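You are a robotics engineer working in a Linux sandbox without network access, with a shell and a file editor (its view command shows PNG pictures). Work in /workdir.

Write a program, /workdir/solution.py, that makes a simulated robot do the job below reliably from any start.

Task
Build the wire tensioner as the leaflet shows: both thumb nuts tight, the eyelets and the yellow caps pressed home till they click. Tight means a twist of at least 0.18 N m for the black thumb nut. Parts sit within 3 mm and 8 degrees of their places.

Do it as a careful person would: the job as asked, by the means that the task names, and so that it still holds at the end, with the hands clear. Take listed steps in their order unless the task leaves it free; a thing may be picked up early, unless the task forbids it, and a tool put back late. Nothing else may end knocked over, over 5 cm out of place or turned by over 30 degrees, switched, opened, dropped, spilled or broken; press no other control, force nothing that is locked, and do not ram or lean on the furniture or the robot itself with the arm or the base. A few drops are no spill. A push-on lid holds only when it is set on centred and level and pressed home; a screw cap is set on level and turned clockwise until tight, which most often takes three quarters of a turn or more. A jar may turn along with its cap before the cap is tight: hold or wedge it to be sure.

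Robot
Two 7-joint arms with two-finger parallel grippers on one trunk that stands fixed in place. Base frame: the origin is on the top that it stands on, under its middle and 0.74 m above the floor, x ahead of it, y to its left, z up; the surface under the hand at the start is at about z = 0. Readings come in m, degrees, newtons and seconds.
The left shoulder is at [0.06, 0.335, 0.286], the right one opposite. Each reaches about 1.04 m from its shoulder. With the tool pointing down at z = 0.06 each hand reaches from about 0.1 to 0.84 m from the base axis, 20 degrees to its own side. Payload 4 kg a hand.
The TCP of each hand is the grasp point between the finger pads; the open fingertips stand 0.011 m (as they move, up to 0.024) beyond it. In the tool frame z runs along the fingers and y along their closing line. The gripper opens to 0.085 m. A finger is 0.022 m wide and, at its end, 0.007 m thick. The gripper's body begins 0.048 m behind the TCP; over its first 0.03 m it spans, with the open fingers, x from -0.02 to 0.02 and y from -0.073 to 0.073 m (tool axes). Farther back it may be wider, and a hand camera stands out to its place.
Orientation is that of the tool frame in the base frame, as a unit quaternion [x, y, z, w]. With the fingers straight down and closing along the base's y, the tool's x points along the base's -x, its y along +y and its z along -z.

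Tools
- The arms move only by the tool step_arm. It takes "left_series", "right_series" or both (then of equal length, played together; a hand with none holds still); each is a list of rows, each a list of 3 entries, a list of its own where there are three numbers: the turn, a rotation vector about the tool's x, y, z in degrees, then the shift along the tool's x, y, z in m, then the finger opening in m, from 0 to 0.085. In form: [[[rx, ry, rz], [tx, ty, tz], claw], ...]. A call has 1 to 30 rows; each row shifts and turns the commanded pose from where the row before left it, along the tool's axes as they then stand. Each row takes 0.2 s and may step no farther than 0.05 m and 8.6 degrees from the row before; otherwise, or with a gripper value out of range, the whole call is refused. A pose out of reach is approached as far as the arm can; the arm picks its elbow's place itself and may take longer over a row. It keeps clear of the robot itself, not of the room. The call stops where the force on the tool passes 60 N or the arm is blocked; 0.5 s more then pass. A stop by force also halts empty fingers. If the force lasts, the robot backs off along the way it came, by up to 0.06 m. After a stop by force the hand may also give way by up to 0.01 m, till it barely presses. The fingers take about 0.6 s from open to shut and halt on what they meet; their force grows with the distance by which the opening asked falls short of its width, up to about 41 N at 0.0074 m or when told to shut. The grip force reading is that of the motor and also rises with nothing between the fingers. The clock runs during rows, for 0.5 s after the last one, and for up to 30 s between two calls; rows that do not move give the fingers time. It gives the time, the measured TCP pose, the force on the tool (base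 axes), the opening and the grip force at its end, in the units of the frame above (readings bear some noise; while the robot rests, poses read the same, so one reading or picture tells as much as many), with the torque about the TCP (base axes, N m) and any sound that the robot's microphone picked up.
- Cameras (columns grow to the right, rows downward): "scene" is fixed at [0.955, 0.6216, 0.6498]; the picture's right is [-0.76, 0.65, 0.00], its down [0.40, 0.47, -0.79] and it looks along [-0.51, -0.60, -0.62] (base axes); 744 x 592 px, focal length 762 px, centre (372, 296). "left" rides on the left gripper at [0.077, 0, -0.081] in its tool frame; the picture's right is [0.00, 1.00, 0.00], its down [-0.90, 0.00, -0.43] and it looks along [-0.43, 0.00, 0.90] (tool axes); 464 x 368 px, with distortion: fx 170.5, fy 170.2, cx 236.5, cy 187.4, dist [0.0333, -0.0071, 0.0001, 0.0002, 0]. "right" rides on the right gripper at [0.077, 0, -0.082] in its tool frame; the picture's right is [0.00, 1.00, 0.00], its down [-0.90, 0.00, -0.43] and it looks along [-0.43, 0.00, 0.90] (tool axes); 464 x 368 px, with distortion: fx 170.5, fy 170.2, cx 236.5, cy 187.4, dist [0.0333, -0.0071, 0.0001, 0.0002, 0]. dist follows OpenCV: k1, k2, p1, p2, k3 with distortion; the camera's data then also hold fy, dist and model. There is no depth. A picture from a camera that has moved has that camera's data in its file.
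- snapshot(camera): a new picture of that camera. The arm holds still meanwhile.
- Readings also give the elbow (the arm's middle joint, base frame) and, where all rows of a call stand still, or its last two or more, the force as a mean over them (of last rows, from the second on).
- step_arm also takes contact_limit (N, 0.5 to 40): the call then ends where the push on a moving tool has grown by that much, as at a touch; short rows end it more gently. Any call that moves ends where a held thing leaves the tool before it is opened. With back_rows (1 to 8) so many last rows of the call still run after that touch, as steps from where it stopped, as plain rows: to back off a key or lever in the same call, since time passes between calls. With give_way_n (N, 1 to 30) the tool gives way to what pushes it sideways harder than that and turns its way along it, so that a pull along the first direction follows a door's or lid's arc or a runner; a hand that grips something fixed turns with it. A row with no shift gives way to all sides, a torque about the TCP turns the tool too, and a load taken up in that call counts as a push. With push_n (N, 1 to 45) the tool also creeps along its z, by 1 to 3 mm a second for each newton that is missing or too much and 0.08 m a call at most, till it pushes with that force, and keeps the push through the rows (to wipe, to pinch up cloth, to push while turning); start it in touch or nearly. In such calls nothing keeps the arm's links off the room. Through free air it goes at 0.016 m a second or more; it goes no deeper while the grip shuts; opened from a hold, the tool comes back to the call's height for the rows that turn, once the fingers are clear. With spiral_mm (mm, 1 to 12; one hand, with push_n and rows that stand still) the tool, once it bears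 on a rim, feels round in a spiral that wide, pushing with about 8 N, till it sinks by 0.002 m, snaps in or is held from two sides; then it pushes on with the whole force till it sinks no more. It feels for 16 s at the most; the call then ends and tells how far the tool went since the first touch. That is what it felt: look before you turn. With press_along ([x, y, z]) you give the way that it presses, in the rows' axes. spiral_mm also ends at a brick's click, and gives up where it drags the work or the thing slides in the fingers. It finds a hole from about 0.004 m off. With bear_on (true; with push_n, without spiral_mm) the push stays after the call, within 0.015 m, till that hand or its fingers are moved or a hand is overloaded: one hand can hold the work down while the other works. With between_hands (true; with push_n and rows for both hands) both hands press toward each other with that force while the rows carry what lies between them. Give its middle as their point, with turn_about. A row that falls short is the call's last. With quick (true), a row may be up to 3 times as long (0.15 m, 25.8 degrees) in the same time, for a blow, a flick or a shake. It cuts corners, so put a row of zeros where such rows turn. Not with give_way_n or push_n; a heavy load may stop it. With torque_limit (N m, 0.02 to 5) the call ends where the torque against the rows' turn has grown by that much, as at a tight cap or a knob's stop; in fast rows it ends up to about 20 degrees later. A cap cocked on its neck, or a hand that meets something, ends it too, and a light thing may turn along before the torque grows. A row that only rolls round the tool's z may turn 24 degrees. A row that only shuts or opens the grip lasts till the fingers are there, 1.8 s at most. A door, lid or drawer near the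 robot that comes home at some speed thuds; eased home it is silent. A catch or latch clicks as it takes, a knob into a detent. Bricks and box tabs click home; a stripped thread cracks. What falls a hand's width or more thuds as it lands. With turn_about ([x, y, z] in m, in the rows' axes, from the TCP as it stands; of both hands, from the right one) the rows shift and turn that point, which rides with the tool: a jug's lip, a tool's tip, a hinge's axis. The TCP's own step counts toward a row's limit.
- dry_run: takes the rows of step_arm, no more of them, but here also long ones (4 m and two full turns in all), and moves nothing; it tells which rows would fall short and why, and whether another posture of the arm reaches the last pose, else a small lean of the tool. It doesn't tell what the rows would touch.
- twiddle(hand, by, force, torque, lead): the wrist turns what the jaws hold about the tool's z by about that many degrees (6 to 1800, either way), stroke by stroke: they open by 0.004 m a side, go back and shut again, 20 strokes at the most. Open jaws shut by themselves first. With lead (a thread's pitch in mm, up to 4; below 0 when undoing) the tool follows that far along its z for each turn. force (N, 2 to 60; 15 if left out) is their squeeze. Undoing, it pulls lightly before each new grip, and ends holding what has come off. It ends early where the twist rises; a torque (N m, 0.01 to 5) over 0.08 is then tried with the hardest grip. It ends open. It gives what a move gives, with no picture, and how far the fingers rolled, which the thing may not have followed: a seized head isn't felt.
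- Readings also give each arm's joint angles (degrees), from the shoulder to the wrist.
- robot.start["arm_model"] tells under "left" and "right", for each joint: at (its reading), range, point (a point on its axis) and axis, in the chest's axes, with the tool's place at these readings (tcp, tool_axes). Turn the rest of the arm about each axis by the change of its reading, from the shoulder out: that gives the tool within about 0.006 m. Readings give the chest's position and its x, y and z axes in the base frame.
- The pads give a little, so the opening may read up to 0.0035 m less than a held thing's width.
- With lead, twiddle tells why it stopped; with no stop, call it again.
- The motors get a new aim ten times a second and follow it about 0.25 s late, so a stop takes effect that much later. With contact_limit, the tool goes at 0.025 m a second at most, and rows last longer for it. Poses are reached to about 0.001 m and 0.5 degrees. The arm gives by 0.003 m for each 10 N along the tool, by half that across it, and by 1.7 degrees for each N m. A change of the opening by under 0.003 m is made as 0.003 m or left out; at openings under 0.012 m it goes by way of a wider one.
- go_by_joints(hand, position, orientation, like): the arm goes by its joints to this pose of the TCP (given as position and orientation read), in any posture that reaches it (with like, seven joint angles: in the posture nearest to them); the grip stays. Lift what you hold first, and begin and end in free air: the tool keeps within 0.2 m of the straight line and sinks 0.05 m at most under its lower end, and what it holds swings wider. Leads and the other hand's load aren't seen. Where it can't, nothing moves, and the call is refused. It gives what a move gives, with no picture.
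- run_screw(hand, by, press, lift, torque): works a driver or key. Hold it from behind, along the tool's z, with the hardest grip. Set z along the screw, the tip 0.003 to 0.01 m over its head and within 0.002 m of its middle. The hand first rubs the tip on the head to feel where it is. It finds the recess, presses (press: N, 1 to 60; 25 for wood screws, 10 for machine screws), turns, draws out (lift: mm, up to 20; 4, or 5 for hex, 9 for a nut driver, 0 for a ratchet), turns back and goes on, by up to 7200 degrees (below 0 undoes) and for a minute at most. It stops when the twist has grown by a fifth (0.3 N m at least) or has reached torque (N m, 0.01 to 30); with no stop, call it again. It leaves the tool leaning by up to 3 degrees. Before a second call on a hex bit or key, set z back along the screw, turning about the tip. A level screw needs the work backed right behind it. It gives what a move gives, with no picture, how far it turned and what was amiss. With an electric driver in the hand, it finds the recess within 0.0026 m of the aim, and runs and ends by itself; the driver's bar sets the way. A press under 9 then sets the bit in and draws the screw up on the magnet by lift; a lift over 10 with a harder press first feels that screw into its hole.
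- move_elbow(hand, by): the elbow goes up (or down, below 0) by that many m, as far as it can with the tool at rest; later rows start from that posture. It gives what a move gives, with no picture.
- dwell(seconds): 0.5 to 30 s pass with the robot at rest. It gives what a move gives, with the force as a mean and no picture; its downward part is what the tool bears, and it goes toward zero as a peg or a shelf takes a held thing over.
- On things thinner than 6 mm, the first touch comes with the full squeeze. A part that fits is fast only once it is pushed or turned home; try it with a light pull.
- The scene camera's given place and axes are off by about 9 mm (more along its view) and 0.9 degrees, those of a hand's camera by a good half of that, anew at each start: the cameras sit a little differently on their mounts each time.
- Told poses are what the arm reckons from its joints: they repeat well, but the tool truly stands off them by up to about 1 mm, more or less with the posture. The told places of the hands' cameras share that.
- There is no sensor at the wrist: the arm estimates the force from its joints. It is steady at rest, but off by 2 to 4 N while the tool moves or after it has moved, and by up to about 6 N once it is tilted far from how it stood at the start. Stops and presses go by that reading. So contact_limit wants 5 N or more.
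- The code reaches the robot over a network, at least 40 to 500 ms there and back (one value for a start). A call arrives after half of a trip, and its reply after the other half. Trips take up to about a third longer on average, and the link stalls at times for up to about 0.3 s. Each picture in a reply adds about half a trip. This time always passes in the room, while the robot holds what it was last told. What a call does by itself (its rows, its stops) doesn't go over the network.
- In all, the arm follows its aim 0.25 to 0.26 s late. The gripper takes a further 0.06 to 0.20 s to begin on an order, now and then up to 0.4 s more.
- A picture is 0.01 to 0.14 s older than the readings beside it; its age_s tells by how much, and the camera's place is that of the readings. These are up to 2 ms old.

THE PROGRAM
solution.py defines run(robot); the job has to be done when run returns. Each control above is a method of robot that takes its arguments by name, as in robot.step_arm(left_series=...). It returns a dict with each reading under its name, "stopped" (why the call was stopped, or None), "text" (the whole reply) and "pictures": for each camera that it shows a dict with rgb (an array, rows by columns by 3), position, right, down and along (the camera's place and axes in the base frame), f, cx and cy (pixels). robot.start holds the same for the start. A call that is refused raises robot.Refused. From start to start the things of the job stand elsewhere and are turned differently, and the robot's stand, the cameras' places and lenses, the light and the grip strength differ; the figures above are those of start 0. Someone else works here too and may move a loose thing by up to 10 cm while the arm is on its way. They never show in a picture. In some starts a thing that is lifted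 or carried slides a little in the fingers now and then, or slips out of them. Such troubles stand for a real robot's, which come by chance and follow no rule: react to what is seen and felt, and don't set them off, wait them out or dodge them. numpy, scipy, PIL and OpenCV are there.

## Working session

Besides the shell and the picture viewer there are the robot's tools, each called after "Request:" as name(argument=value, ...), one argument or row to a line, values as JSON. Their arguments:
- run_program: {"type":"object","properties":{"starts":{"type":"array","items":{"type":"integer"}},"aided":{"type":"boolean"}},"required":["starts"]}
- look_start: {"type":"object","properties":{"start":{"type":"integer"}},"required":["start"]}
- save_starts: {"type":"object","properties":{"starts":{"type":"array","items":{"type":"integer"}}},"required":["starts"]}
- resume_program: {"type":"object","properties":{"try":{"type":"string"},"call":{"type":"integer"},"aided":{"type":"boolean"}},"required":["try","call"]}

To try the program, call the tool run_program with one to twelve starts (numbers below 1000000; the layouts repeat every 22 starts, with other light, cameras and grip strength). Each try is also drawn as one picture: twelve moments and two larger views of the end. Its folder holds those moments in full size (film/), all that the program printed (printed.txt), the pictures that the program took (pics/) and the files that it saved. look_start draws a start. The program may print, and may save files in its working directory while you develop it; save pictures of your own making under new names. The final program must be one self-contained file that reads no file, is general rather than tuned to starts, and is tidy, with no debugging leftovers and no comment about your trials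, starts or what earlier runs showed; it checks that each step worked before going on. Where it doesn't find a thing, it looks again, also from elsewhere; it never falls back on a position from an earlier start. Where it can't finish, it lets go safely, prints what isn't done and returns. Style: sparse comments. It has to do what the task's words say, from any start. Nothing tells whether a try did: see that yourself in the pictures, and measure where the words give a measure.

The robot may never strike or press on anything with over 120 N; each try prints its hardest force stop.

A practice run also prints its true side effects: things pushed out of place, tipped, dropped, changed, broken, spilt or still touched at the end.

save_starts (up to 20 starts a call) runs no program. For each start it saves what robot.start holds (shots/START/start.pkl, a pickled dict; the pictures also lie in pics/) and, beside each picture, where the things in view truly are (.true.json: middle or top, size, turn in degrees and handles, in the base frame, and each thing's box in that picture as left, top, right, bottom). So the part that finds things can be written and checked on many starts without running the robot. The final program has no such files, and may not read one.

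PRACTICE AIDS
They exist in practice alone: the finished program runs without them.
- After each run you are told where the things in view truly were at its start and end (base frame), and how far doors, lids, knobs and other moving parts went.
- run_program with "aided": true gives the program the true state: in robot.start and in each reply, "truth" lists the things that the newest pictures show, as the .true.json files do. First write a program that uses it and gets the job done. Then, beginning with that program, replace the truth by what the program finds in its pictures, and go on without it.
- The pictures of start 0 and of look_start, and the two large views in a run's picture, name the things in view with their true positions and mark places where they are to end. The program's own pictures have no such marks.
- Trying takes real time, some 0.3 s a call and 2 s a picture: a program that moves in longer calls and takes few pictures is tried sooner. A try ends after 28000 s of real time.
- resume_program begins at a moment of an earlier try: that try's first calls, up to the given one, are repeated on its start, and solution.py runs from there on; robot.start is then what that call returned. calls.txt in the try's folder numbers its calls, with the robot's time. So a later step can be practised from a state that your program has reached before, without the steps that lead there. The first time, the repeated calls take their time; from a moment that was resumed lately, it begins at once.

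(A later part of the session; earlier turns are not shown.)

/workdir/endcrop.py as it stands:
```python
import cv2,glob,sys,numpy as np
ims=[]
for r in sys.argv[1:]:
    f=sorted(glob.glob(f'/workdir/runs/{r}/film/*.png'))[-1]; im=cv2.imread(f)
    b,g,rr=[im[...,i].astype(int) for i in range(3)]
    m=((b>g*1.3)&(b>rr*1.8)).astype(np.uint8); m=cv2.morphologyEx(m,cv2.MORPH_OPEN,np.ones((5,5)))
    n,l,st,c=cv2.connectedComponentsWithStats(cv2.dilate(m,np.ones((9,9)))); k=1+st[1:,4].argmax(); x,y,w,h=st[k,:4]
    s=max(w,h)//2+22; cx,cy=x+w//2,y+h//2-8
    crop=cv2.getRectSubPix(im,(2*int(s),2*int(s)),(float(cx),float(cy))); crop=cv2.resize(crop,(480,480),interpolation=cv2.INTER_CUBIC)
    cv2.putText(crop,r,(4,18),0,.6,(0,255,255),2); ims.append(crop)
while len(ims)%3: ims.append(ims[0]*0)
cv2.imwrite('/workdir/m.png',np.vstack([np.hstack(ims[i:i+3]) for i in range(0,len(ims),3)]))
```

Request:
run_program(
  starts=[257,258,260,261,262,263,264,265,266,267,268,269],
)

```text
start 257: the program ran to its end; ended at 1396 s after 760 calls; force stops 0; side effects: none; picture: runs/069_start257/film.png
truly, at the start (base frame, m): tensioner plate middle [0.158, 0.116, 0.029], turned 86.0 degrees; steel pressure disc middle [0.192, 0.366, 0.004], turned 88.0 degrees; white wiper pad middle [0.019, 0.213, 0.005], turned -34.0 degrees; steel pressure disc middle [0.287, 0.438, 0.004], turned 134.0 degrees; tension wheel middle [0.358, 0.111, 0.008], turned -85.0 degrees; orange dancer arm middle [0.05, -0.157, 0.016], turned -138.0 degrees; pink guide pulley middle [0.353, -0.095, 0.006], turned -145.0 degrees; pink guide pulley middle [0.23, -0.119, 0.006], turned -126.0 degrees; black thumb nut middle [-0.035, 0.315, 0.008], turned 29.0 degrees; black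 thumb nut middle [0.31, 0.199, 0.008], turned 75.0 degrees; yellow retaining cap middle [0.372, 0.009, 0.007], turned 36.0 degrees; yellow retaining cap middle [0.33, -0.179, 0.007], turned -127.0 degrees; yellow retaining cap middle [0.269, 0.098, 0.007], turned -110.0 degrees; red wire eyelet middle [0.161, -0.088, 0.007], turned -40.0 degrees; red wire eyelet middle [0.309, 0.262, 0.007], turned -128.0 degrees; leaflet middle [0.52, 0.11, 0.133], turned -90.0 degrees
truly, at the end (base frame, m): tensioner plate middle [0.158, 0.116, 0.029], turned 86.0 degrees; steel pressure disc middle [0.188, 0.038, 0.046], turned 144.0 degrees; white wiper pad middle [0.188, 0.038, 0.027], turned 115.0 degrees; white wiper pad middle [0.187, 0.039, 0.037], turned 92.0 degrees; steel pressure disc middle [0.187, 0.038, 0.018], turned 115.0 degrees; tension wheel middle [0.127, 0.106, 0.022], turned -59.0 degrees; orange dancer arm middle [0.153, 0.201, 0.028], turned 30.0 degrees; pink guide pulley middle [0.202, 0.143, 0.02], turned -119.0 degrees; pink guide pulley middle [0.19, 0.223, 0.029], turned -111.0 degrees; black thumb nut middle [0.127, 0.106, 0.039], turned -140.0 degrees; black thumb nut middle [0.188, 0.038, 0.058], turned 51.0 degrees; yellow retaining cap middle [0.117, 0.181, 0.029], turned 41.0 degrees; yellow retaining cap middle [0.191, 0.223, 0.042], turned -25.0 degrees; yellow retaining cap middle [0.202, 0.143, 0.033], turned -115.0 degrees; red wire eyelet middle [0.117, 0.251, 0.024], turned -95.0 degrees; red wire eyelet middle [0.184, -0.019, 0.023], turned 86.0 degrees
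no clear way for the left arm
the tensioner is built

start 258: the program ran to its end; ended at 1205 s after 729 calls; force stops 0; side effects: none; picture: runs/069_start258/film.png
truly, at the start (base frame, m): tensioner plate middle [0.452, 0.172, 0.029], turned -11.0 degrees; steel pressure disc middle [0.762, 0.156, 0.004], turned 45.0 degrees; white wiper pad middle [0.836, 0.184, 0.005], turned 11.0 degrees; white wiper pad middle [0.538, -0.032, 0.005], turned 71.0 degrees; steel pressure disc middle [0.437, -0.023, 0.004], turned 142.0 degrees; tension wheel middle [0.721, 0.012, 0.008], turned 88.0 degrees; orange dancer arm middle [0.075, 0.106, 0.016], turned -122.0 degrees; pink guide pulley middle [0.287, -0.034, 0.006], turned -131.0 degrees; pink guide pulley middle [0.149, 0.117, 0.006], turned 20.0 degrees; black thumb nut middle [0.515, -0.086, 0.008], turned 175.0 degrees; black thumb nut middle [0.743, -0.077, 0.008], turned -47.0 degrees; yellow retaining cap middle [0.397, -0.15, 0.007], turned 38.0 degrees; yellow retaining cap middle [0.273, 0.038, 0.007], turned 4.0 degrees; yellow retaining cap middle [0.205, -0.051, 0.007], turned 171.0 degrees; red wire eyelet middle [0.605, -0.11, 0.007], turned 47.0 degrees; red wire eyelet middle [0.607, 0.008, 0.007], turned 71.0 degrees
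truly, at the end (base frame, m): tensioner plate middle [0.451, 0.171, 0.029], turned -11.0 degrees; steel pressure disc middle [0.372, 0.151, 0.046], turned -12.0 degrees; white wiper pad middle [0.371, 0.151, 0.037], turned -71.0 degrees; white wiper pad middle [0.371, 0.152, 0.027], turned 84.0 degrees; steel pressure disc middle [0.372, 0.151, 0.018], turned 162.0 degrees; tension wheel middle [0.445, 0.203, 0.022], turned 28.0 degrees; orange dancer arm middle [0.538, 0.166, 0.028], turned -66.0 degrees; pink guide pulley middle [0.556, 0.126, 0.029], turned 54.0 degrees; pink guide pulley middle [0.473, 0.124, 0.02], turned -5.0 degrees; black thumb nut middle [0.371, 0.151, 0.058], turned 173.0 degrees; black thumb nut middle [0.445, 0.203, 0.039], turned -73.0 degrees; yellow retaining cap middle [0.473, 0.124, 0.033], turned 52.0 degrees; yellow retaining cap middle [0.556, 0.126, 0.042], turned -24.0 degrees; yellow retaining cap middle [0.521, 0.204, 0.029], turned -154.0 degrees; red wire eyelet middle [0.591, 0.196, 0.023], turned 169.0 degrees; red wire eyelet middle [0.315, 0.162, 0.023], turned -11.0 degrees
the pad needs another grip
the wheel slipped out of the fingers
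the pulley needs another grip
the tensioner is built

start 260: the program ran to its end; ended at 1329 s after 674 calls; force stops 0; side effects: none; picture: runs/069_start260/film.png
truly, at the start (base frame, m): tensioner plate middle [0.295, 0.05, 0.029], turned -90.0 degrees; steel pressure disc middle [0.522, 0.102, 0.004], turned -90.0 degrees; white wiper pad middle [0.372, 0.385, 0.005], turned -122.0 degrees; white wiper pad middle [0.16, 0.336, 0.005], turned 121.0 degrees; tension wheel middle [0.456, 0.287, 0.008], turned 33.0 degrees; orange dancer arm middle [0.181, -0.301, 0.016], turned 103.0 degrees; pink guide pulley middle [0.099, -0.056, 0.006], turned 5.0 degrees; pink guide pulley middle [0.148, 0.046, 0.006], turned 135.0 degrees; black thumb nut middle [0.217, 0.405, 0.008], turned 113.0 degrees; black thumb nut middle [0.072, 0.101, 0.008], turned 150.0 degrees; yellow retaining cap middle [0.184, 0.092, 0.007], turned -178.0 degrees; yellow retaining cap middle [0.195, -0.202, 0.007], turned -1.0 degrees; yellow retaining cap middle [0.454, -0.173, 0.007], turned -78.0 degrees; red wire eyelet middle [0.456, 0.016, 0.011], turned 0.0 degrees; red wire eyelet middle [0.339, -0.144, 0.007], turned 40.0 degrees; leaflet middle [0.68, 0.041, 0.133], turned -91.0 degrees
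truly, at the end (base frame, m): tensioner plate middle [0.295, 0.051, 0.029], turned -89.0 degrees; steel pressure disc middle [0.258, 0.125, 0.046], turned 97.0 degrees; tension wheel middle [0.324, 0.064, 0.022], turned 94.0 degrees; orange dancer arm middle [0.306, -0.034, 0.028], turned -145.0 degrees; pink guide pulley middle [0.271, -0.059, 0.029], turned -66.0 degrees; pink guide pulley middle [0.253, 0.02, 0.02], turned 121.0 degrees; black thumb nut middle [0.324, 0.063, 0.039], turned 174.0 degrees; yellow retaining cap middle [0.271, -0.059, 0.042], turned -173.0 degrees; yellow retaining cap middle [0.341, -0.01, 0.029], turned 29.0 degrees; red wire eyelet middle [0.347, -0.08, 0.023], turned 90.0 degrees; red wire eyelet middle [0.257, 0.182, 0.024], turned -90.0 degrees
the eyelet needs another grip
the tensioner is built

start 261: the program ran to its end; ended at 1249 s after 707 calls; force stops 0; side effects: none; picture: runs/069_start261/film.png
truly, at the start (base frame, m): tensioner plate middle [0.55, -0.055, 0.029], turned 0.0 degrees; steel pressure disc middle [0.23, -0.048, 0.004], turned -11.0 degrees; white wiper pad middle [0.416, 0.071, 0.005], turned -152.0 degrees; white wiper pad middle [0.366, 0.159, 0.005], turned -78.0 degrees; steel pressure disc middle [0.423, -0.189, 0.004], turned -167.0 degrees; tension wheel middle [0.524, 0.08, 0.008], turned 28.0 degrees; orange dancer arm middle [0.746, -0.09, 0.016], turned 99.0 degrees; pink guide pulley middle [0.566, -0.23, 0.006], turned -30.0 degrees; pink guide pulley middle [0.724, 0.16, 0.006], turned -161.0 degrees; black thumb nut middle [0.555, 0.182, 0.008], turned -23.0 degrees; black thumb nut middle [0.454, -0.276, 0.008], turned -1.0 degrees; yellow retaining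 cap middle [0.501, -0.209, 0.007], turned -72.0 degrees; yellow retaining cap middle [0.838, 0.05, 0.007], turned -40.0 degrees; yellow retaining cap middle [0.814, -0.226, 0.007], turned 12.0 degrees; red wire eyelet middle [0.81, -0.081, 0.007], turned 91.0 degrees; red wire eyelet middle [0.26, 0.03, 0.007], turned -159.0 degrees
truly, at the end (base frame, m): tensioner plate middle [0.548, -0.054, 0.029], turned 0.0 degrees; steel pressure disc middle [0.472, -0.089, 0.046], turned 4.0 degrees; white wiper pad middle [0.473, -0.089, 0.037], turned 177.0 degrees; white wiper pad middle [0.473, -0.089, 0.027], turned -57.0 degrees; steel pressure disc middle [0.473, -0.089, 0.018], turned -152.0 degrees; tension wheel middle [0.536, -0.024, 0.022], turned 28.0 degrees; orange dancer arm middle [0.633, -0.042, 0.028], turned -55.0 degrees; pink guide pulley middle [0.578, -0.096, 0.02], turned -14.0 degrees; pink guide pulley middle [0.659, -0.077, 0.029], turned -155.0 degrees; black thumb nut middle [0.473, -0.09, 0.058], turned -87.0 degrees; black thumb nut middle [0.536, -0.024, 0.039], turned 14.0 degrees; yellow retaining cap middle [0.578, -0.096, 0.033], turned -57.0 degrees; yellow retaining cap middle [0.658, -0.078, 0.042], turned -173.0 degrees; yellow retaining cap middle [0.61, -0.009, 0.029], turned 103.0 degrees; red wire eyelet middle [0.68, -0.004, 0.023], turned 180.0 degrees; red wire eyelet middle [0.416, -0.09, 0.023], turned 1.0 degrees
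the pad is not where it was
the lever slipped out of the fingers
the lever slipped out of the fingers
the tensioner is built

start 262: the program ran to its end; ended at 976 s after 590 calls; force stops 0; side effects: none; picture: runs/069_start262/film.png
truly, at the start (base frame, m): tensioner plate middle [0.45, -0.055, 0.029], turned 0.0 degrees; steel pressure disc middle [0.228, -0.14, 0.004], turned 66.0 degrees; white wiper pad middle [0.443, -0.234, 0.005], turned -29.0 degrees; white wiper pad middle [0.41, 0.099, 0.005], turned -2.0 degrees; steel pressure disc middle [0.332, 0.17, 0.004], turned 14.0 degrees; tension wheel middle [0.206, 0.021, 0.008], turned 131.0 degrees; orange dancer arm middle [0.67, -0.067, 0.016], turned -80.0 degrees; pink guide pulley middle [0.799, -0.22, 0.006], turned -7.0 degrees; pink guide pulley middle [0.831, -0.045, 0.006], turned 43.0 degrees; black thumb nut middle [0.334, 0.06, 0.008], turned 151.0 degrees; black thumb nut middle [0.399, 0.165, 0.008], turned 102.0 degrees; yellow retaining cap middle [0.605, 0.15, 0.007], turned 46.0 degrees; yellow retaining cap middle [0.684, 0.146, 0.007], turned 18.0 degrees; yellow retaining cap middle [0.485, 0.154, 0.007], turned 34.0 degrees; red wire eyelet middle [0.641, -0.209, 0.007], turned 153.0 degrees; red wire eyelet middle [0.732, -0.008, 0.007], turned 173.0 degrees
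truly, at the end (base frame, m): tensioner plate middle [0.451, -0.055, 0.029], turned 0.0 degrees; steel pressure disc middle [0.375, -0.089, 0.018], turned 81.0 degrees; white wiper pad middle [0.376, -0.09, 0.027], turned -35.0 degrees; white wiper pad middle [0.375, -0.089, 0.037], turned -25.0 degrees; steel pressure disc middle [0.375, -0.09, 0.046], turned 44.0 degrees; tension wheel middle [0.439, -0.025, 0.022], turned 116.0 degrees; orange dancer arm middle [0.535, -0.044, 0.028], turned -56.0 degrees; pink guide pulley middle [0.481, -0.097, 0.02], turned 81.0 degrees; pink guide pulley middle [0.559, -0.08, 0.029], turned -74.0 degrees; black thumb nut middle [0.439, -0.025, 0.039], turned 135.0 degrees; black thumb nut middle [0.375, -0.09, 0.058], turned 76.0 degrees; yellow retaining cap middle [0.559, -0.08, 0.042], turned 21.0 degrees; yellow retaining cap middle [0.513, -0.01, 0.029], turned -12.0 degrees; yellow retaining cap middle [0.48, -0.097, 0.033], turned 34.0 degrees; red wire eyelet middle [0.318, -0.09, 0.023], turned -1.0 degrees; red wire eyelet middle [0.583, -0.005, 0.023], turned 180.0 degrees
the tensioner is built

start 263: the program ran to its end; ended at 1181 s after 663 calls; force stops 0; side effects: none; picture: runs/069_start263/film.png
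truly, at the start (base frame, m): tensioner plate middle [0.295, 0.05, 0.029], turned -90.0 degrees; steel pressure disc middle [0.195, 0.378, 0.004], turned -69.0 degrees; white wiper pad middle [0.407, 0.307, 0.005], turned -13.0 degrees; white wiper pad middle [0.442, 0.389, 0.005], turned -126.0 degrees; steel pressure disc middle [0.425, 0.196, 0.004], turned 89.0 degrees; tension wheel middle [0.508, -0.005, 0.008], turned -105.0 degrees; orange dancer arm middle [0.177, -0.149, 0.016], turned -21.0 degrees; pink guide pulley middle [0.158, 0.153, 0.006], turned 10.0 degrees; pink guide pulley middle [0.106, -0.023, 0.006], turned 132.0 degrees; black thumb nut middle [0.106, 0.181, 0.008], turned 14.0 degrees; black thumb nut middle [0.524, -0.135, 0.008], turned -3.0 degrees; yellow retaining cap middle [0.372, -0.296, 0.007], turned 118.0 degrees; yellow retaining cap middle [0.121, 0.035, 0.007], turned 104.0 degrees; yellow retaining cap middle [0.487, -0.348, 0.007], turned 125.0 degrees; red wire eyelet middle [0.358, -0.184, 0.007], turned 75.0 degrees; red wire eyelet middle [0.177, -0.266, 0.007], turned -19.0 degrees
truly, at the end (base frame, m): tensioner plate middle [0.296, 0.05, 0.029], turned -90.0 degrees; steel pressure disc middle [0.26, 0.125, 0.046], turned -41.0 degrees; white wiper pad middle [0.261, 0.125, 0.027], turned 38.0 degrees; white wiper pad middle [0.261, 0.125, 0.037], turned 180.0 degrees; steel pressure disc middle [0.26, 0.125, 0.018], turned 89.0 degrees; tension wheel middle [0.326, 0.062, 0.022], turned -74.0 degrees; orange dancer arm middle [0.307, -0.036, 0.028], turned -145.0 degrees; pink guide pulley middle [0.253, 0.019, 0.02], turned -5.0 degrees; pink guide pulley middle [0.271, -0.061, 0.029], turned 136.0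 degrees; black thumb nut middle [0.261, 0.125, 0.058], turned -81.0 degrees; black thumb nut middle [0.326, 0.062, 0.039], turned 28.0 degrees; yellow retaining cap middle [0.253, 0.02, 0.033], turned 116.0 degrees; yellow retaining cap middle [0.271, -0.061, 0.042], turned 19.0 degrees; yellow retaining cap middle [0.34, -0.013, 0.029], turned 166.0 degrees; red wire eyelet middle [0.261, 0.182, 0.023], turned -90.0 degrees; red wire eyelet middle [0.345, -0.083, 0.023], turned 90.0 degrees
the tensioner is built

start 264: the program ran to its end; ended at 1251 s after 726 calls; force stops 0; side effects: none; picture: runs/069_start264/film.png
truly, at the start (base frame, m): tensioner plate middle [0.466, 0.102, 0.029], turned -9.0 degrees; steel pressure disc middle [0.683, 0.038, 0.004], turned 153.0 degrees; white wiper pad middle [0.495, -0.097, 0.005], turned -147.0 degrees; white wiper pad middle [0.772, 0.128, 0.005], turned 168.0 degrees; steel pressure disc middle [0.594, -0.065, 0.004], turned 114.0 degrees; tension wheel middle [0.798, -0.007, 0.008], turned -75.0 degrees; orange dancer arm middle [0.193, 0.242, 0.016], turned 140.0 degrees; pink guide pulley middle [0.247, 0.002, 0.006], turned -42.0 degrees; pink guide pulley middle [0.192, 0.124, 0.006], turned 137.0 degrees; black thumb nut middle [0.614, 0.283, 0.008], turned -116.0 degrees; black thumb nut middle [0.526, -0.035, 0.008], turned -145.0 degrees; yellow retaining cap middle [0.145, 0.169, 0.007], turned -5.0 degrees; yellow retaining cap middle [0.25, 0.113, 0.007], turned 28.0 degrees; yellow retaining cap middle [0.279, -0.148, 0.007], turned -19.0 degrees; red wire eyelet middle [0.074, -0.056, 0.007], turned 48.0 degrees; red wire eyelet middle [0.155, -0.018, 0.007], turned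 91.0 degrees
truly, at the end (base frame, m): tensioner plate middle [0.466, 0.102, 0.029], turned -8.0 degrees; steel pressure disc middle [0.387, 0.078, 0.046], turned 139.0 degrees; white wiper pad middle [0.386, 0.079, 0.027], turned -131.0 degrees; white wiper pad middle [0.386, 0.079, 0.037], turned 173.0 degrees; steel pressure disc middle [0.386, 0.078, 0.018], turned 136.0 degrees; tension wheel middle [0.458, 0.133, 0.022], turned 171.0 degrees; orange dancer arm middle [0.552, 0.1, 0.028], turned -64.0 degrees; pink guide pulley middle [0.489, 0.056, 0.02], turned -21.0 degrees; pink guide pulley middle [0.571, 0.061, 0.029], turned -153.0 degrees; black thumb nut middle [0.458, 0.133, 0.039], turned -138.0 degrees; black thumb nut middle [0.386, 0.078, 0.058], turned -161.0 degrees; yellow retaining cap middle [0.489, 0.056, 0.033], turned -38.0 degrees; yellow retaining cap middle [0.534, 0.137, 0.029], turned 67.0 degrees; yellow retaining cap middle [0.571, 0.061, 0.042], turned 24.0 degrees; red wire eyelet middle [0.604, 0.132, 0.023], turned 172.0 degrees; red wire eyelet middle [0.33, 0.086, 0.023], turned -8.0 degrees
the pad slipped out of the fingers
the fingers missed the lever
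the tensioner is built

start 265: the program ran to its end; ended at 1170 s after 648 calls; force stops 0; side effects: none; picture: runs/069_start265/film.png
truly, at the start (base frame, m): tensioner plate middle [0.295, 0.1, 0.029], turned -90.0 degrees; steel pressure disc middle [0.434, 0.176, 0.004], turned -158.0 degrees; white wiper pad middle [0.121, 0.131, 0.005], turned 15.0 degrees; white wiper pad middle [0.489, 0.397, 0.005], turned -39.0 degrees; steel pressure disc middle [0.09, 0.203, 0.004], turned 168.0 degrees; tension wheel middle [0.217, 0.344, 0.008], turned -173.0 degrees; orange dancer arm middle [0.231, -0.269, 0.016], turned 177.0 degrees; pink guide pulley middle [0.444, -0.285, 0.006], turned -130.0 degrees; pink guide pulley middle [0.465, -0.145, 0.006], turned 60.0 degrees; black thumb nut middle [0.327, 0.299, 0.008], turned -24.0 degrees; black thumb nut middle [0.403, 0.316, 0.008], turned 42.0 degrees; yellow retaining cap middle [0.276, -0.116, 0.007], turned 60.0 degrees; yellow retaining cap middle [0.495, 0.093, 0.007], turned -30.0 degrees; yellow retaining cap middle [0.112, 0.054, 0.007], turned -131.0 degrees; red wire eyelet middle [0.45, 0.195, 0.012], turned 45.0 degrees; red wire eyelet middle [0.427, -0.213, 0.007], turned 58.0 degrees
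truly, at the end (base frame, m): tensioner plate middle [0.295, 0.099, 0.029], turned -90.0 degrees; steel pressure disc middle [0.261, 0.174, 0.018], turned -143.0 degrees; white wiper pad middle [0.261, 0.174, 0.027], turned 0.0 degrees; steel pressure disc middle [0.261, 0.174, 0.046], turned -103.0 degrees; tension wheel middle [0.325, 0.111, 0.022], turned 173.0 degrees; orange dancer arm middle [0.306, 0.014, 0.028], turned -146.0 degrees; pink guide pulley middle [0.27, -0.011, 0.029], turned -82.0 degrees; pink guide pulley middle [0.254, 0.069, 0.02], turned 90.0 degrees; black thumb nut middle [0.325, 0.111, 0.039], turned 105.0 degrees; yellow retaining cap middle [0.27, -0.011, 0.042], turned -25.0 degrees; yellow retaining cap middle [0.253, 0.069, 0.033], turned -14.0 degrees; yellow retaining cap middle [0.34, 0.037, 0.029], turned -69.0 degrees; red wire eyelet middle [0.345, -0.033, 0.023], turned -90.0 degrees; red wire eyelet middle [0.261, 0.231, 0.023], turned -90.0 degrees
the eyelet needs another grip
no clear way for the left arm
the fingers missed the nut
the cap needs another grip
the tensioner is built

start 266: the program ran to its end; ended at 1077 s after 559 calls; force stops 0; side effects: none; picture: runs/069_start266/film.png
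truly, at the start (base frame, m): tensioner plate middle [0.55, -0.055, 0.029], turned 0.0 degrees; steel pressure disc middle [0.362, -0.029, 0.004], turned 167.0 degrees; white wiper pad middle [0.333, -0.107, 0.005], turned -15.0 degrees; white wiper pad middle [0.478, -0.179, 0.005], turned -100.0 degrees; steel pressure disc middle [0.475, -0.291, 0.004], turned -44.0 degrees; tension wheel middle [0.49, 0.145, 0.008], turned -153.0 degrees; orange dancer arm middle [0.735, 0.139, 0.016], turned 96.0 degrees; pink guide pulley middle [0.632, 0.173, 0.006], turned -111.0 degrees; pink guide pulley middle [0.831, 0.04, 0.006], turned -118.0 degrees; black thumb nut middle [0.314, 0.029, 0.008], turned 7.0 degrees; black thumb nut middle [0.259, 0.019, 0.008], turned 64.0 degrees; yellow retaining cap middle [0.601, -0.199, 0.007], turned 5.0 degrees; yellow retaining cap middle [0.534, 0.074, 0.007], turned 60.0 degrees; yellow retaining cap middle [0.756, -0.213, 0.007], turned 156.0 degrees; red wire eyelet middle [0.69, -0.19, 0.007], turned -171.0 degrees; red wire eyelet middle [0.786, -0.07, 0.007], turned -25.0 degrees
truly, at the end (base frame, m): tensioner plate middle [0.548, -0.055, 0.029], turned 0.0 degrees; steel pressure disc middle [0.473, -0.09, 0.018], turned 152.0 degrees; white wiper pad middle [0.473, -0.09, 0.037], turned 0.0 degrees; white wiper pad middle [0.473, -0.09, 0.027], turned -94.0 degrees; steel pressure disc middle [0.474, -0.091, 0.046], turned -14.0 degrees; tension wheel middle [0.536, -0.025, 0.022], turned -166.0 degrees; orange dancer arm middle [0.633, -0.043, 0.028], turned -56.0 degrees; pink guide pulley middle [0.579, -0.096, 0.02], turned -141.0 degrees; pink guide pulley middle [0.658, -0.079, 0.029], turned -114.0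 degrees; black thumb nut middle [0.473, -0.09, 0.058], turned -55.0 degrees; black thumb nut middle [0.536, -0.025, 0.039], turned 37.0 degrees; yellow retaining cap middle [0.61, -0.01, 0.029], turned 14.0 degrees; yellow retaining cap middle [0.578, -0.097, 0.033], turned 48.0 degrees; yellow retaining cap middle [0.658, -0.079, 0.042], turned 165.0 degrees; red wire eyelet middle [0.68, -0.004, 0.023], turned 180.0 degrees; red wire eyelet middle [0.416, -0.09, 0.023], turned 1.0 degrees
the tensioner is built

start 267: the program ran to its end; ended at 1120 s after 616 calls; force stops 0; side effects: none; picture: runs/069_start267/film.png
truly, at the start (base frame, m): tensioner plate middle [0.295, 0.0, 0.029], turned -90.0 degrees; steel pressure disc middle [0.319, 0.24, 0.004], turned -68.0 degrees; white wiper pad middle [0.404, 0.215, 0.005], turned -62.0 degrees; white wiper pad middle [0.491, -0.019, 0.005], turned -174.0 degrees; steel pressure disc middle [0.256, 0.255, 0.004], turned 64.0 degrees; tension wheel middle [0.463, 0.14, 0.008], turned -2.0 degrees; orange dancer arm middle [0.18, -0.301, 0.016], turned 99.0 degrees; pink guide pulley middle [0.419, -0.011, 0.006], turned -104.0 degrees; pink guide pulley middle [0.345, -0.321, 0.006], turned -124.0 degrees; black thumb nut middle [0.139, -0.004, 0.008], turned -46.0 degrees; yellow retaining cap middle [0.368, -0.246, 0.007], turned -169.0 degrees; yellow retaining cap middle [0.396, -0.128, 0.007], turned -68.0 degrees; yellow retaining cap middle [0.269, -0.301, 0.007], turned -122.0 degrees; red wire eyelet middle [0.42, 0.062, 0.007], turned 99.0 degrees; red wire eyelet middle [0.519, -0.241, 0.007], turned 160.0 degrees; leaflet middle [0.669, -0.096, 0.133], turned -87.0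 degrees
truly, at the end (base frame, m): tensioner plate middle [0.295, 0.0, 0.029], turned -90.0 degrees; steel pressure disc middle [0.261, 0.074, 0.018], turned -52.0 degrees; white wiper pad middle [0.26, 0.074, 0.027], turned -65.0 degrees; white wiper pad middle [0.26, 0.075, 0.037], turned -117.0 degrees; steel pressure disc middle [0.26, 0.074, 0.046], turned 48.0 degrees; tension wheel middle [0.325, 0.011, 0.022], turned -1.0 degrees; orange dancer arm middle [0.306, -0.086, 0.028], turned -146.0 degrees; pink guide pulley middle [0.27, -0.11, 0.029], turned 159.0 degrees; pink guide pulley middle [0.253, -0.03, 0.02], turned -124.0 degrees; black thumb nut middle [0.325, 0.012, 0.039], turned 16.0 degrees; black thumb nut middle [0.26, 0.075, 0.058], turned 56.0 degrees; yellow retaining cap middle [0.253, -0.03, 0.033], turned -169.0 degrees; yellow retaining cap middle [0.27, -0.11, 0.042], turned -137.0 degrees; yellow retaining cap middle [0.34, -0.062, 0.029], turned -108.0 degrees; red wire eyelet middle [0.26, 0.132, 0.023], turned -90.0 degrees; red wire eyelet middle [0.346, -0.132, 0.023], turned 90.0 degrees
the tensioner is built

start 268: the program ran to its end; ended at 1234 s after 632 calls; force stops 0; side effects: none; picture: runs/069_start268/film.png
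truly, at the start (base frame, m): tensioner plate middle [0.295, 0.0, 0.029], turned -90.0 degrees; steel pressure disc middle [0.418, 0.365, 0.004], turned -22.0 degrees; white wiper pad middle [0.163, 0.308, 0.005], turned 61.0 degrees; white wiper pad middle [0.26, 0.324, 0.005], turned 103.0 degrees; steel pressure disc middle [0.189, 0.206, 0.004], turned -160.0 degrees; tension wheel middle [0.513, 0.15, 0.008], turned 14.0 degrees; orange dancer arm middle [0.11, 0.028, 0.016], turned -121.0 degrees; pink guide pulley middle [0.121, -0.157, 0.006], turned 2.0 degrees; pink guide pulley middle [0.465, 0.012, 0.006], turned -53.0 degrees; black thumb nut middle [0.166, 0.145, 0.008], turned -29.0 degrees; black thumb nut middle [0.366, -0.218, 0.008], turned -117.0 degrees; yellow retaining cap middle [0.136, -0.287, 0.007], turned 33.0 degrees; yellow retaining cap middle [0.281, -0.306, 0.007], turned -97.0 degrees; yellow retaining cap middle [0.401, -0.268, 0.007], turned -138.0 degrees; red wire eyelet middle [0.178, 0.078, 0.007], turned 102.0 degrees; red wire eyelet middle [0.437, -0.191, 0.007], turned 174.0 degrees
truly, at the end (base frame, m): tensioner plate middle [0.295, 0.0, 0.029], turned -90.0 degrees; steel pressure disc middle [0.26, 0.075, 0.046], turned 70.0 degrees; white wiper pad middle [0.26, 0.075, 0.037], turned 76.0 degrees; white wiper pad middle [0.26, 0.075, 0.027], turned 90.0 degrees; steel pressure disc middle [0.261, 0.075, 0.018], turned -174.0 degrees; tension wheel middle [0.325, 0.011, 0.022], turned 15.0 degrees; orange dancer arm middle [0.306, -0.085, 0.028], turned -146.0 degrees; pink guide pulley middle [0.27, -0.11, 0.029], turned -38.0 degrees; pink guide pulley middle [0.253, -0.031, 0.02], turned -69.0 degrees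; black thumb nut middle [0.26, 0.075, 0.058], turned -79.0 degrees; black thumb nut middle [0.325, 0.012, 0.039], turned -101.0 degrees; yellow retaining cap middle [0.27, -0.11, 0.042], turned 22.0 degrees; yellow retaining cap middle [0.253, -0.03, 0.033], turned -83.0 degrees; yellow retaining cap middle [0.34, -0.062, 0.029], turned -137.0 degrees; red wire eyelet middle [0.261, 0.132, 0.023], turned 90.0 degrees; red wire eyelet middle [0.345, -0.132, 0.023], turned 90.0 degrees
the tensioner is built

start 269: the program ran to its end; ended at 1110 s after 653 calls; force stops 0; side effects: none; picture: runs/069_start269/film.png
truly, at the start (base frame, m): tensioner plate middle [0.295, -0.1, 0.029], turned -90.0 degrees; steel pressure disc middle [0.425, 0.05, 0.004], turned 163.0 degrees; white wiper pad middle [0.275, 0.296, 0.005], turned 77.0 degrees; white wiper pad middle [0.109, 0.083, 0.005], turned -76.0 degrees; steel pressure disc middle [0.515, -0.133, 0.004], turned 145.0 degrees; tension wheel middle [0.345, 0.149, 0.008], turned -141.0 degrees; orange dancer arm middle [0.193, -0.337, 0.016], turned -107.0 degrees; pink guide pulley middle [0.428, -0.037, 0.006], turned 173.0 degrees; pink guide pulley middle [0.407, -0.297, 0.006], turned -35.0 degrees; black thumb nut middle [0.172, -0.036, 0.008], turned 17.0 degrees; black thumb nut middle [0.441, 0.181, 0.008], turned -163.0 degrees; yellow retaining cap middle [0.493, -0.357, 0.007], turned -21.0 degrees; yellow retaining cap middle [0.136, -0.153, 0.007], turned 81.0 degrees; yellow retaining cap middle [0.521, -0.228, 0.007], turned -27.0 degrees; red wire eyelet middle [0.513, 0.006, 0.007], turned 15.0 degrees; red wire eyelet middle [0.157, -0.112, 0.007], turned -1.0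 degrees
truly, at the end (base frame, m): tensioner plate middle [0.294, -0.1, 0.029], turned -90.0 degrees; steel pressure disc middle [0.259, -0.024, 0.046], turned 177.0 degrees; white wiper pad middle [0.259, -0.026, 0.027], turned 61.0 degrees; white wiper pad middle [0.259, -0.025, 0.037], turned -103.0 degrees; steel pressure disc middle [0.259, -0.025, 0.018], turned 133.0 degrees; tension wheel middle [0.324, -0.087, 0.022], turned -155.0 degrees; orange dancer arm middle [0.305, -0.184, 0.028], turned -146.0 degrees; pink guide pulley middle [0.252, -0.13, 0.02], turned 145.0 degrees; pink guide pulley middle [0.269, -0.209, 0.029], turned -147.0 degrees; black thumb nut middle [0.324, -0.088, 0.039], turned 34.0 degrees; black thumb nut middle [0.259, -0.025, 0.058], turned 165.0 degrees; yellow retaining cap middle [0.269, -0.209, 0.042], turned 14.0 degrees; yellow retaining cap middle [0.252, -0.13, 0.033], turned 78.0 degrees; yellow retaining cap middle [0.34, -0.162, 0.029], turned -86.0 degrees; red wire eyelet middle [0.258, 0.032, 0.023], turned 90.0 degrees; red wire eyelet middle [0.345, -0.232, 0.023], turned 91.0 degrees
the pulley needs another grip
the fingers missed the cap
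the tensioner is built
```

```bash
cd /workdir && cmp solution.py solution_069.py && echo same && python endcrop.py 069_start260 069_start265 && cp m.png m_end.png && python postcrop.py 069_start260 .295 .051 -89 069_start265 .295 .099 -90 && cp m.png m_post.png && ls
```

```text
same
a.png
a0.txt
a1.txt
a2.txt
after.txt
am.py
b0.txt
b1.txt
b2.txt
ba.py
before.txt
bg
body1.txt
build.sh
c0.txt
c1.txt
cal11.pkl
cal_res0.pkl
cal_res1.pkl
caps.pkl
col.pkl
cs.py
det.pkl
det.txt
devlog.py
dump.py
e.txt
e1.py
e10.py
e11.py
e12.py
e13.py
e14.py
e15.py
e2.py
e3.py
e4.py
e4h.py
e5.py
e6.py
e7.py
e8.py
e9.py
ed.py
endcrop.py
exp1.py
exp2.py
exp3.py
eye.py
eyz.py
f0.txt
f1.txt
fa.txt
fake.py
fall.txt
fb.txt
fc.txt
fk.sh
g0.txt
g1.txt
h0.txt
h1.txt
hard.txt
l0.txt
l1.txt
l15.txt
l17.txt
l18.txt
l2.txt
l21.txt
l3.txt
lastpics.py
latecrop.py
ld.py
lie.py
lie_t.py
log.txt
m.png
m1.png
m237.txt
m_end.png
m_post.png
mkh.py
mont.py
ns.py
p.py
p1.py
pics
postcrop.py
put.py
rect.py
rp.py
runs
sharp.npy
shim.py
shots
smp.py
smp_cache.pkl
solution.py
solution_066.py
solution_069.py
solution_ok041.py
solution_ok056.py
solution_ok058.py
src
src_041
src_046
src_049
src_053
src_057
src_066
src_069
src_ctx10
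src_ctx11
src_ctx12
src_ctx7
src_ctx8
src_ctx9
src_old
start0
summ.py
t1.py
t2.py
t_124.py
t_127.py
t_15.py
t_15b.py
t_15c.py
t_196.py
t_196b.py
t_224.py
t_3.py
t_57.py
t_c1.py
t_c2.py
t_c3.py
t_c4.py
t_cal.py
t_cal2.py
t_cal3.py
t_col.py
t_col2.py
t_col3.py
t_col4.py
t_col5.py
t_d1.py
t_d2.py
t_dabs.py
t_dbg.py
t_det.py
t_e.py
t_ey.py
t_feas.py
t_fix.py
t_foot.py
t_fp.py
t_fp2.py
t_fp3.py
t_g.py
t_h.py
t_hem.py
t_hem2.py
t_l17.py
t_leaf.py
t_lf.py
t_load.py
t_n.py
t_n2.py
t_over.py
t_pl.py
t_pl2.py
t_pr.py
t_r.py
t_rep.py
t_rng.py
t_route.py
t_sharp.py
t_sight.py
t_slip.py
t_sw.py
t_t.py
t_tip.py
t_tone.py
t_un.py
t_unw.py
t_v.py
t_v45.py
t_w.py
t_way.py
t_way2.py
t_why.py
tr.py
v
vis0.py
vt.py
vt53.py
vt_old.py
vw.py
x1.py
x10.py
x11.py
x12.py
x13.py
x2.py
x3.py
x4.py
x5.py
x6.py
x7.py
x9.py
x9h.py
xl.py
```

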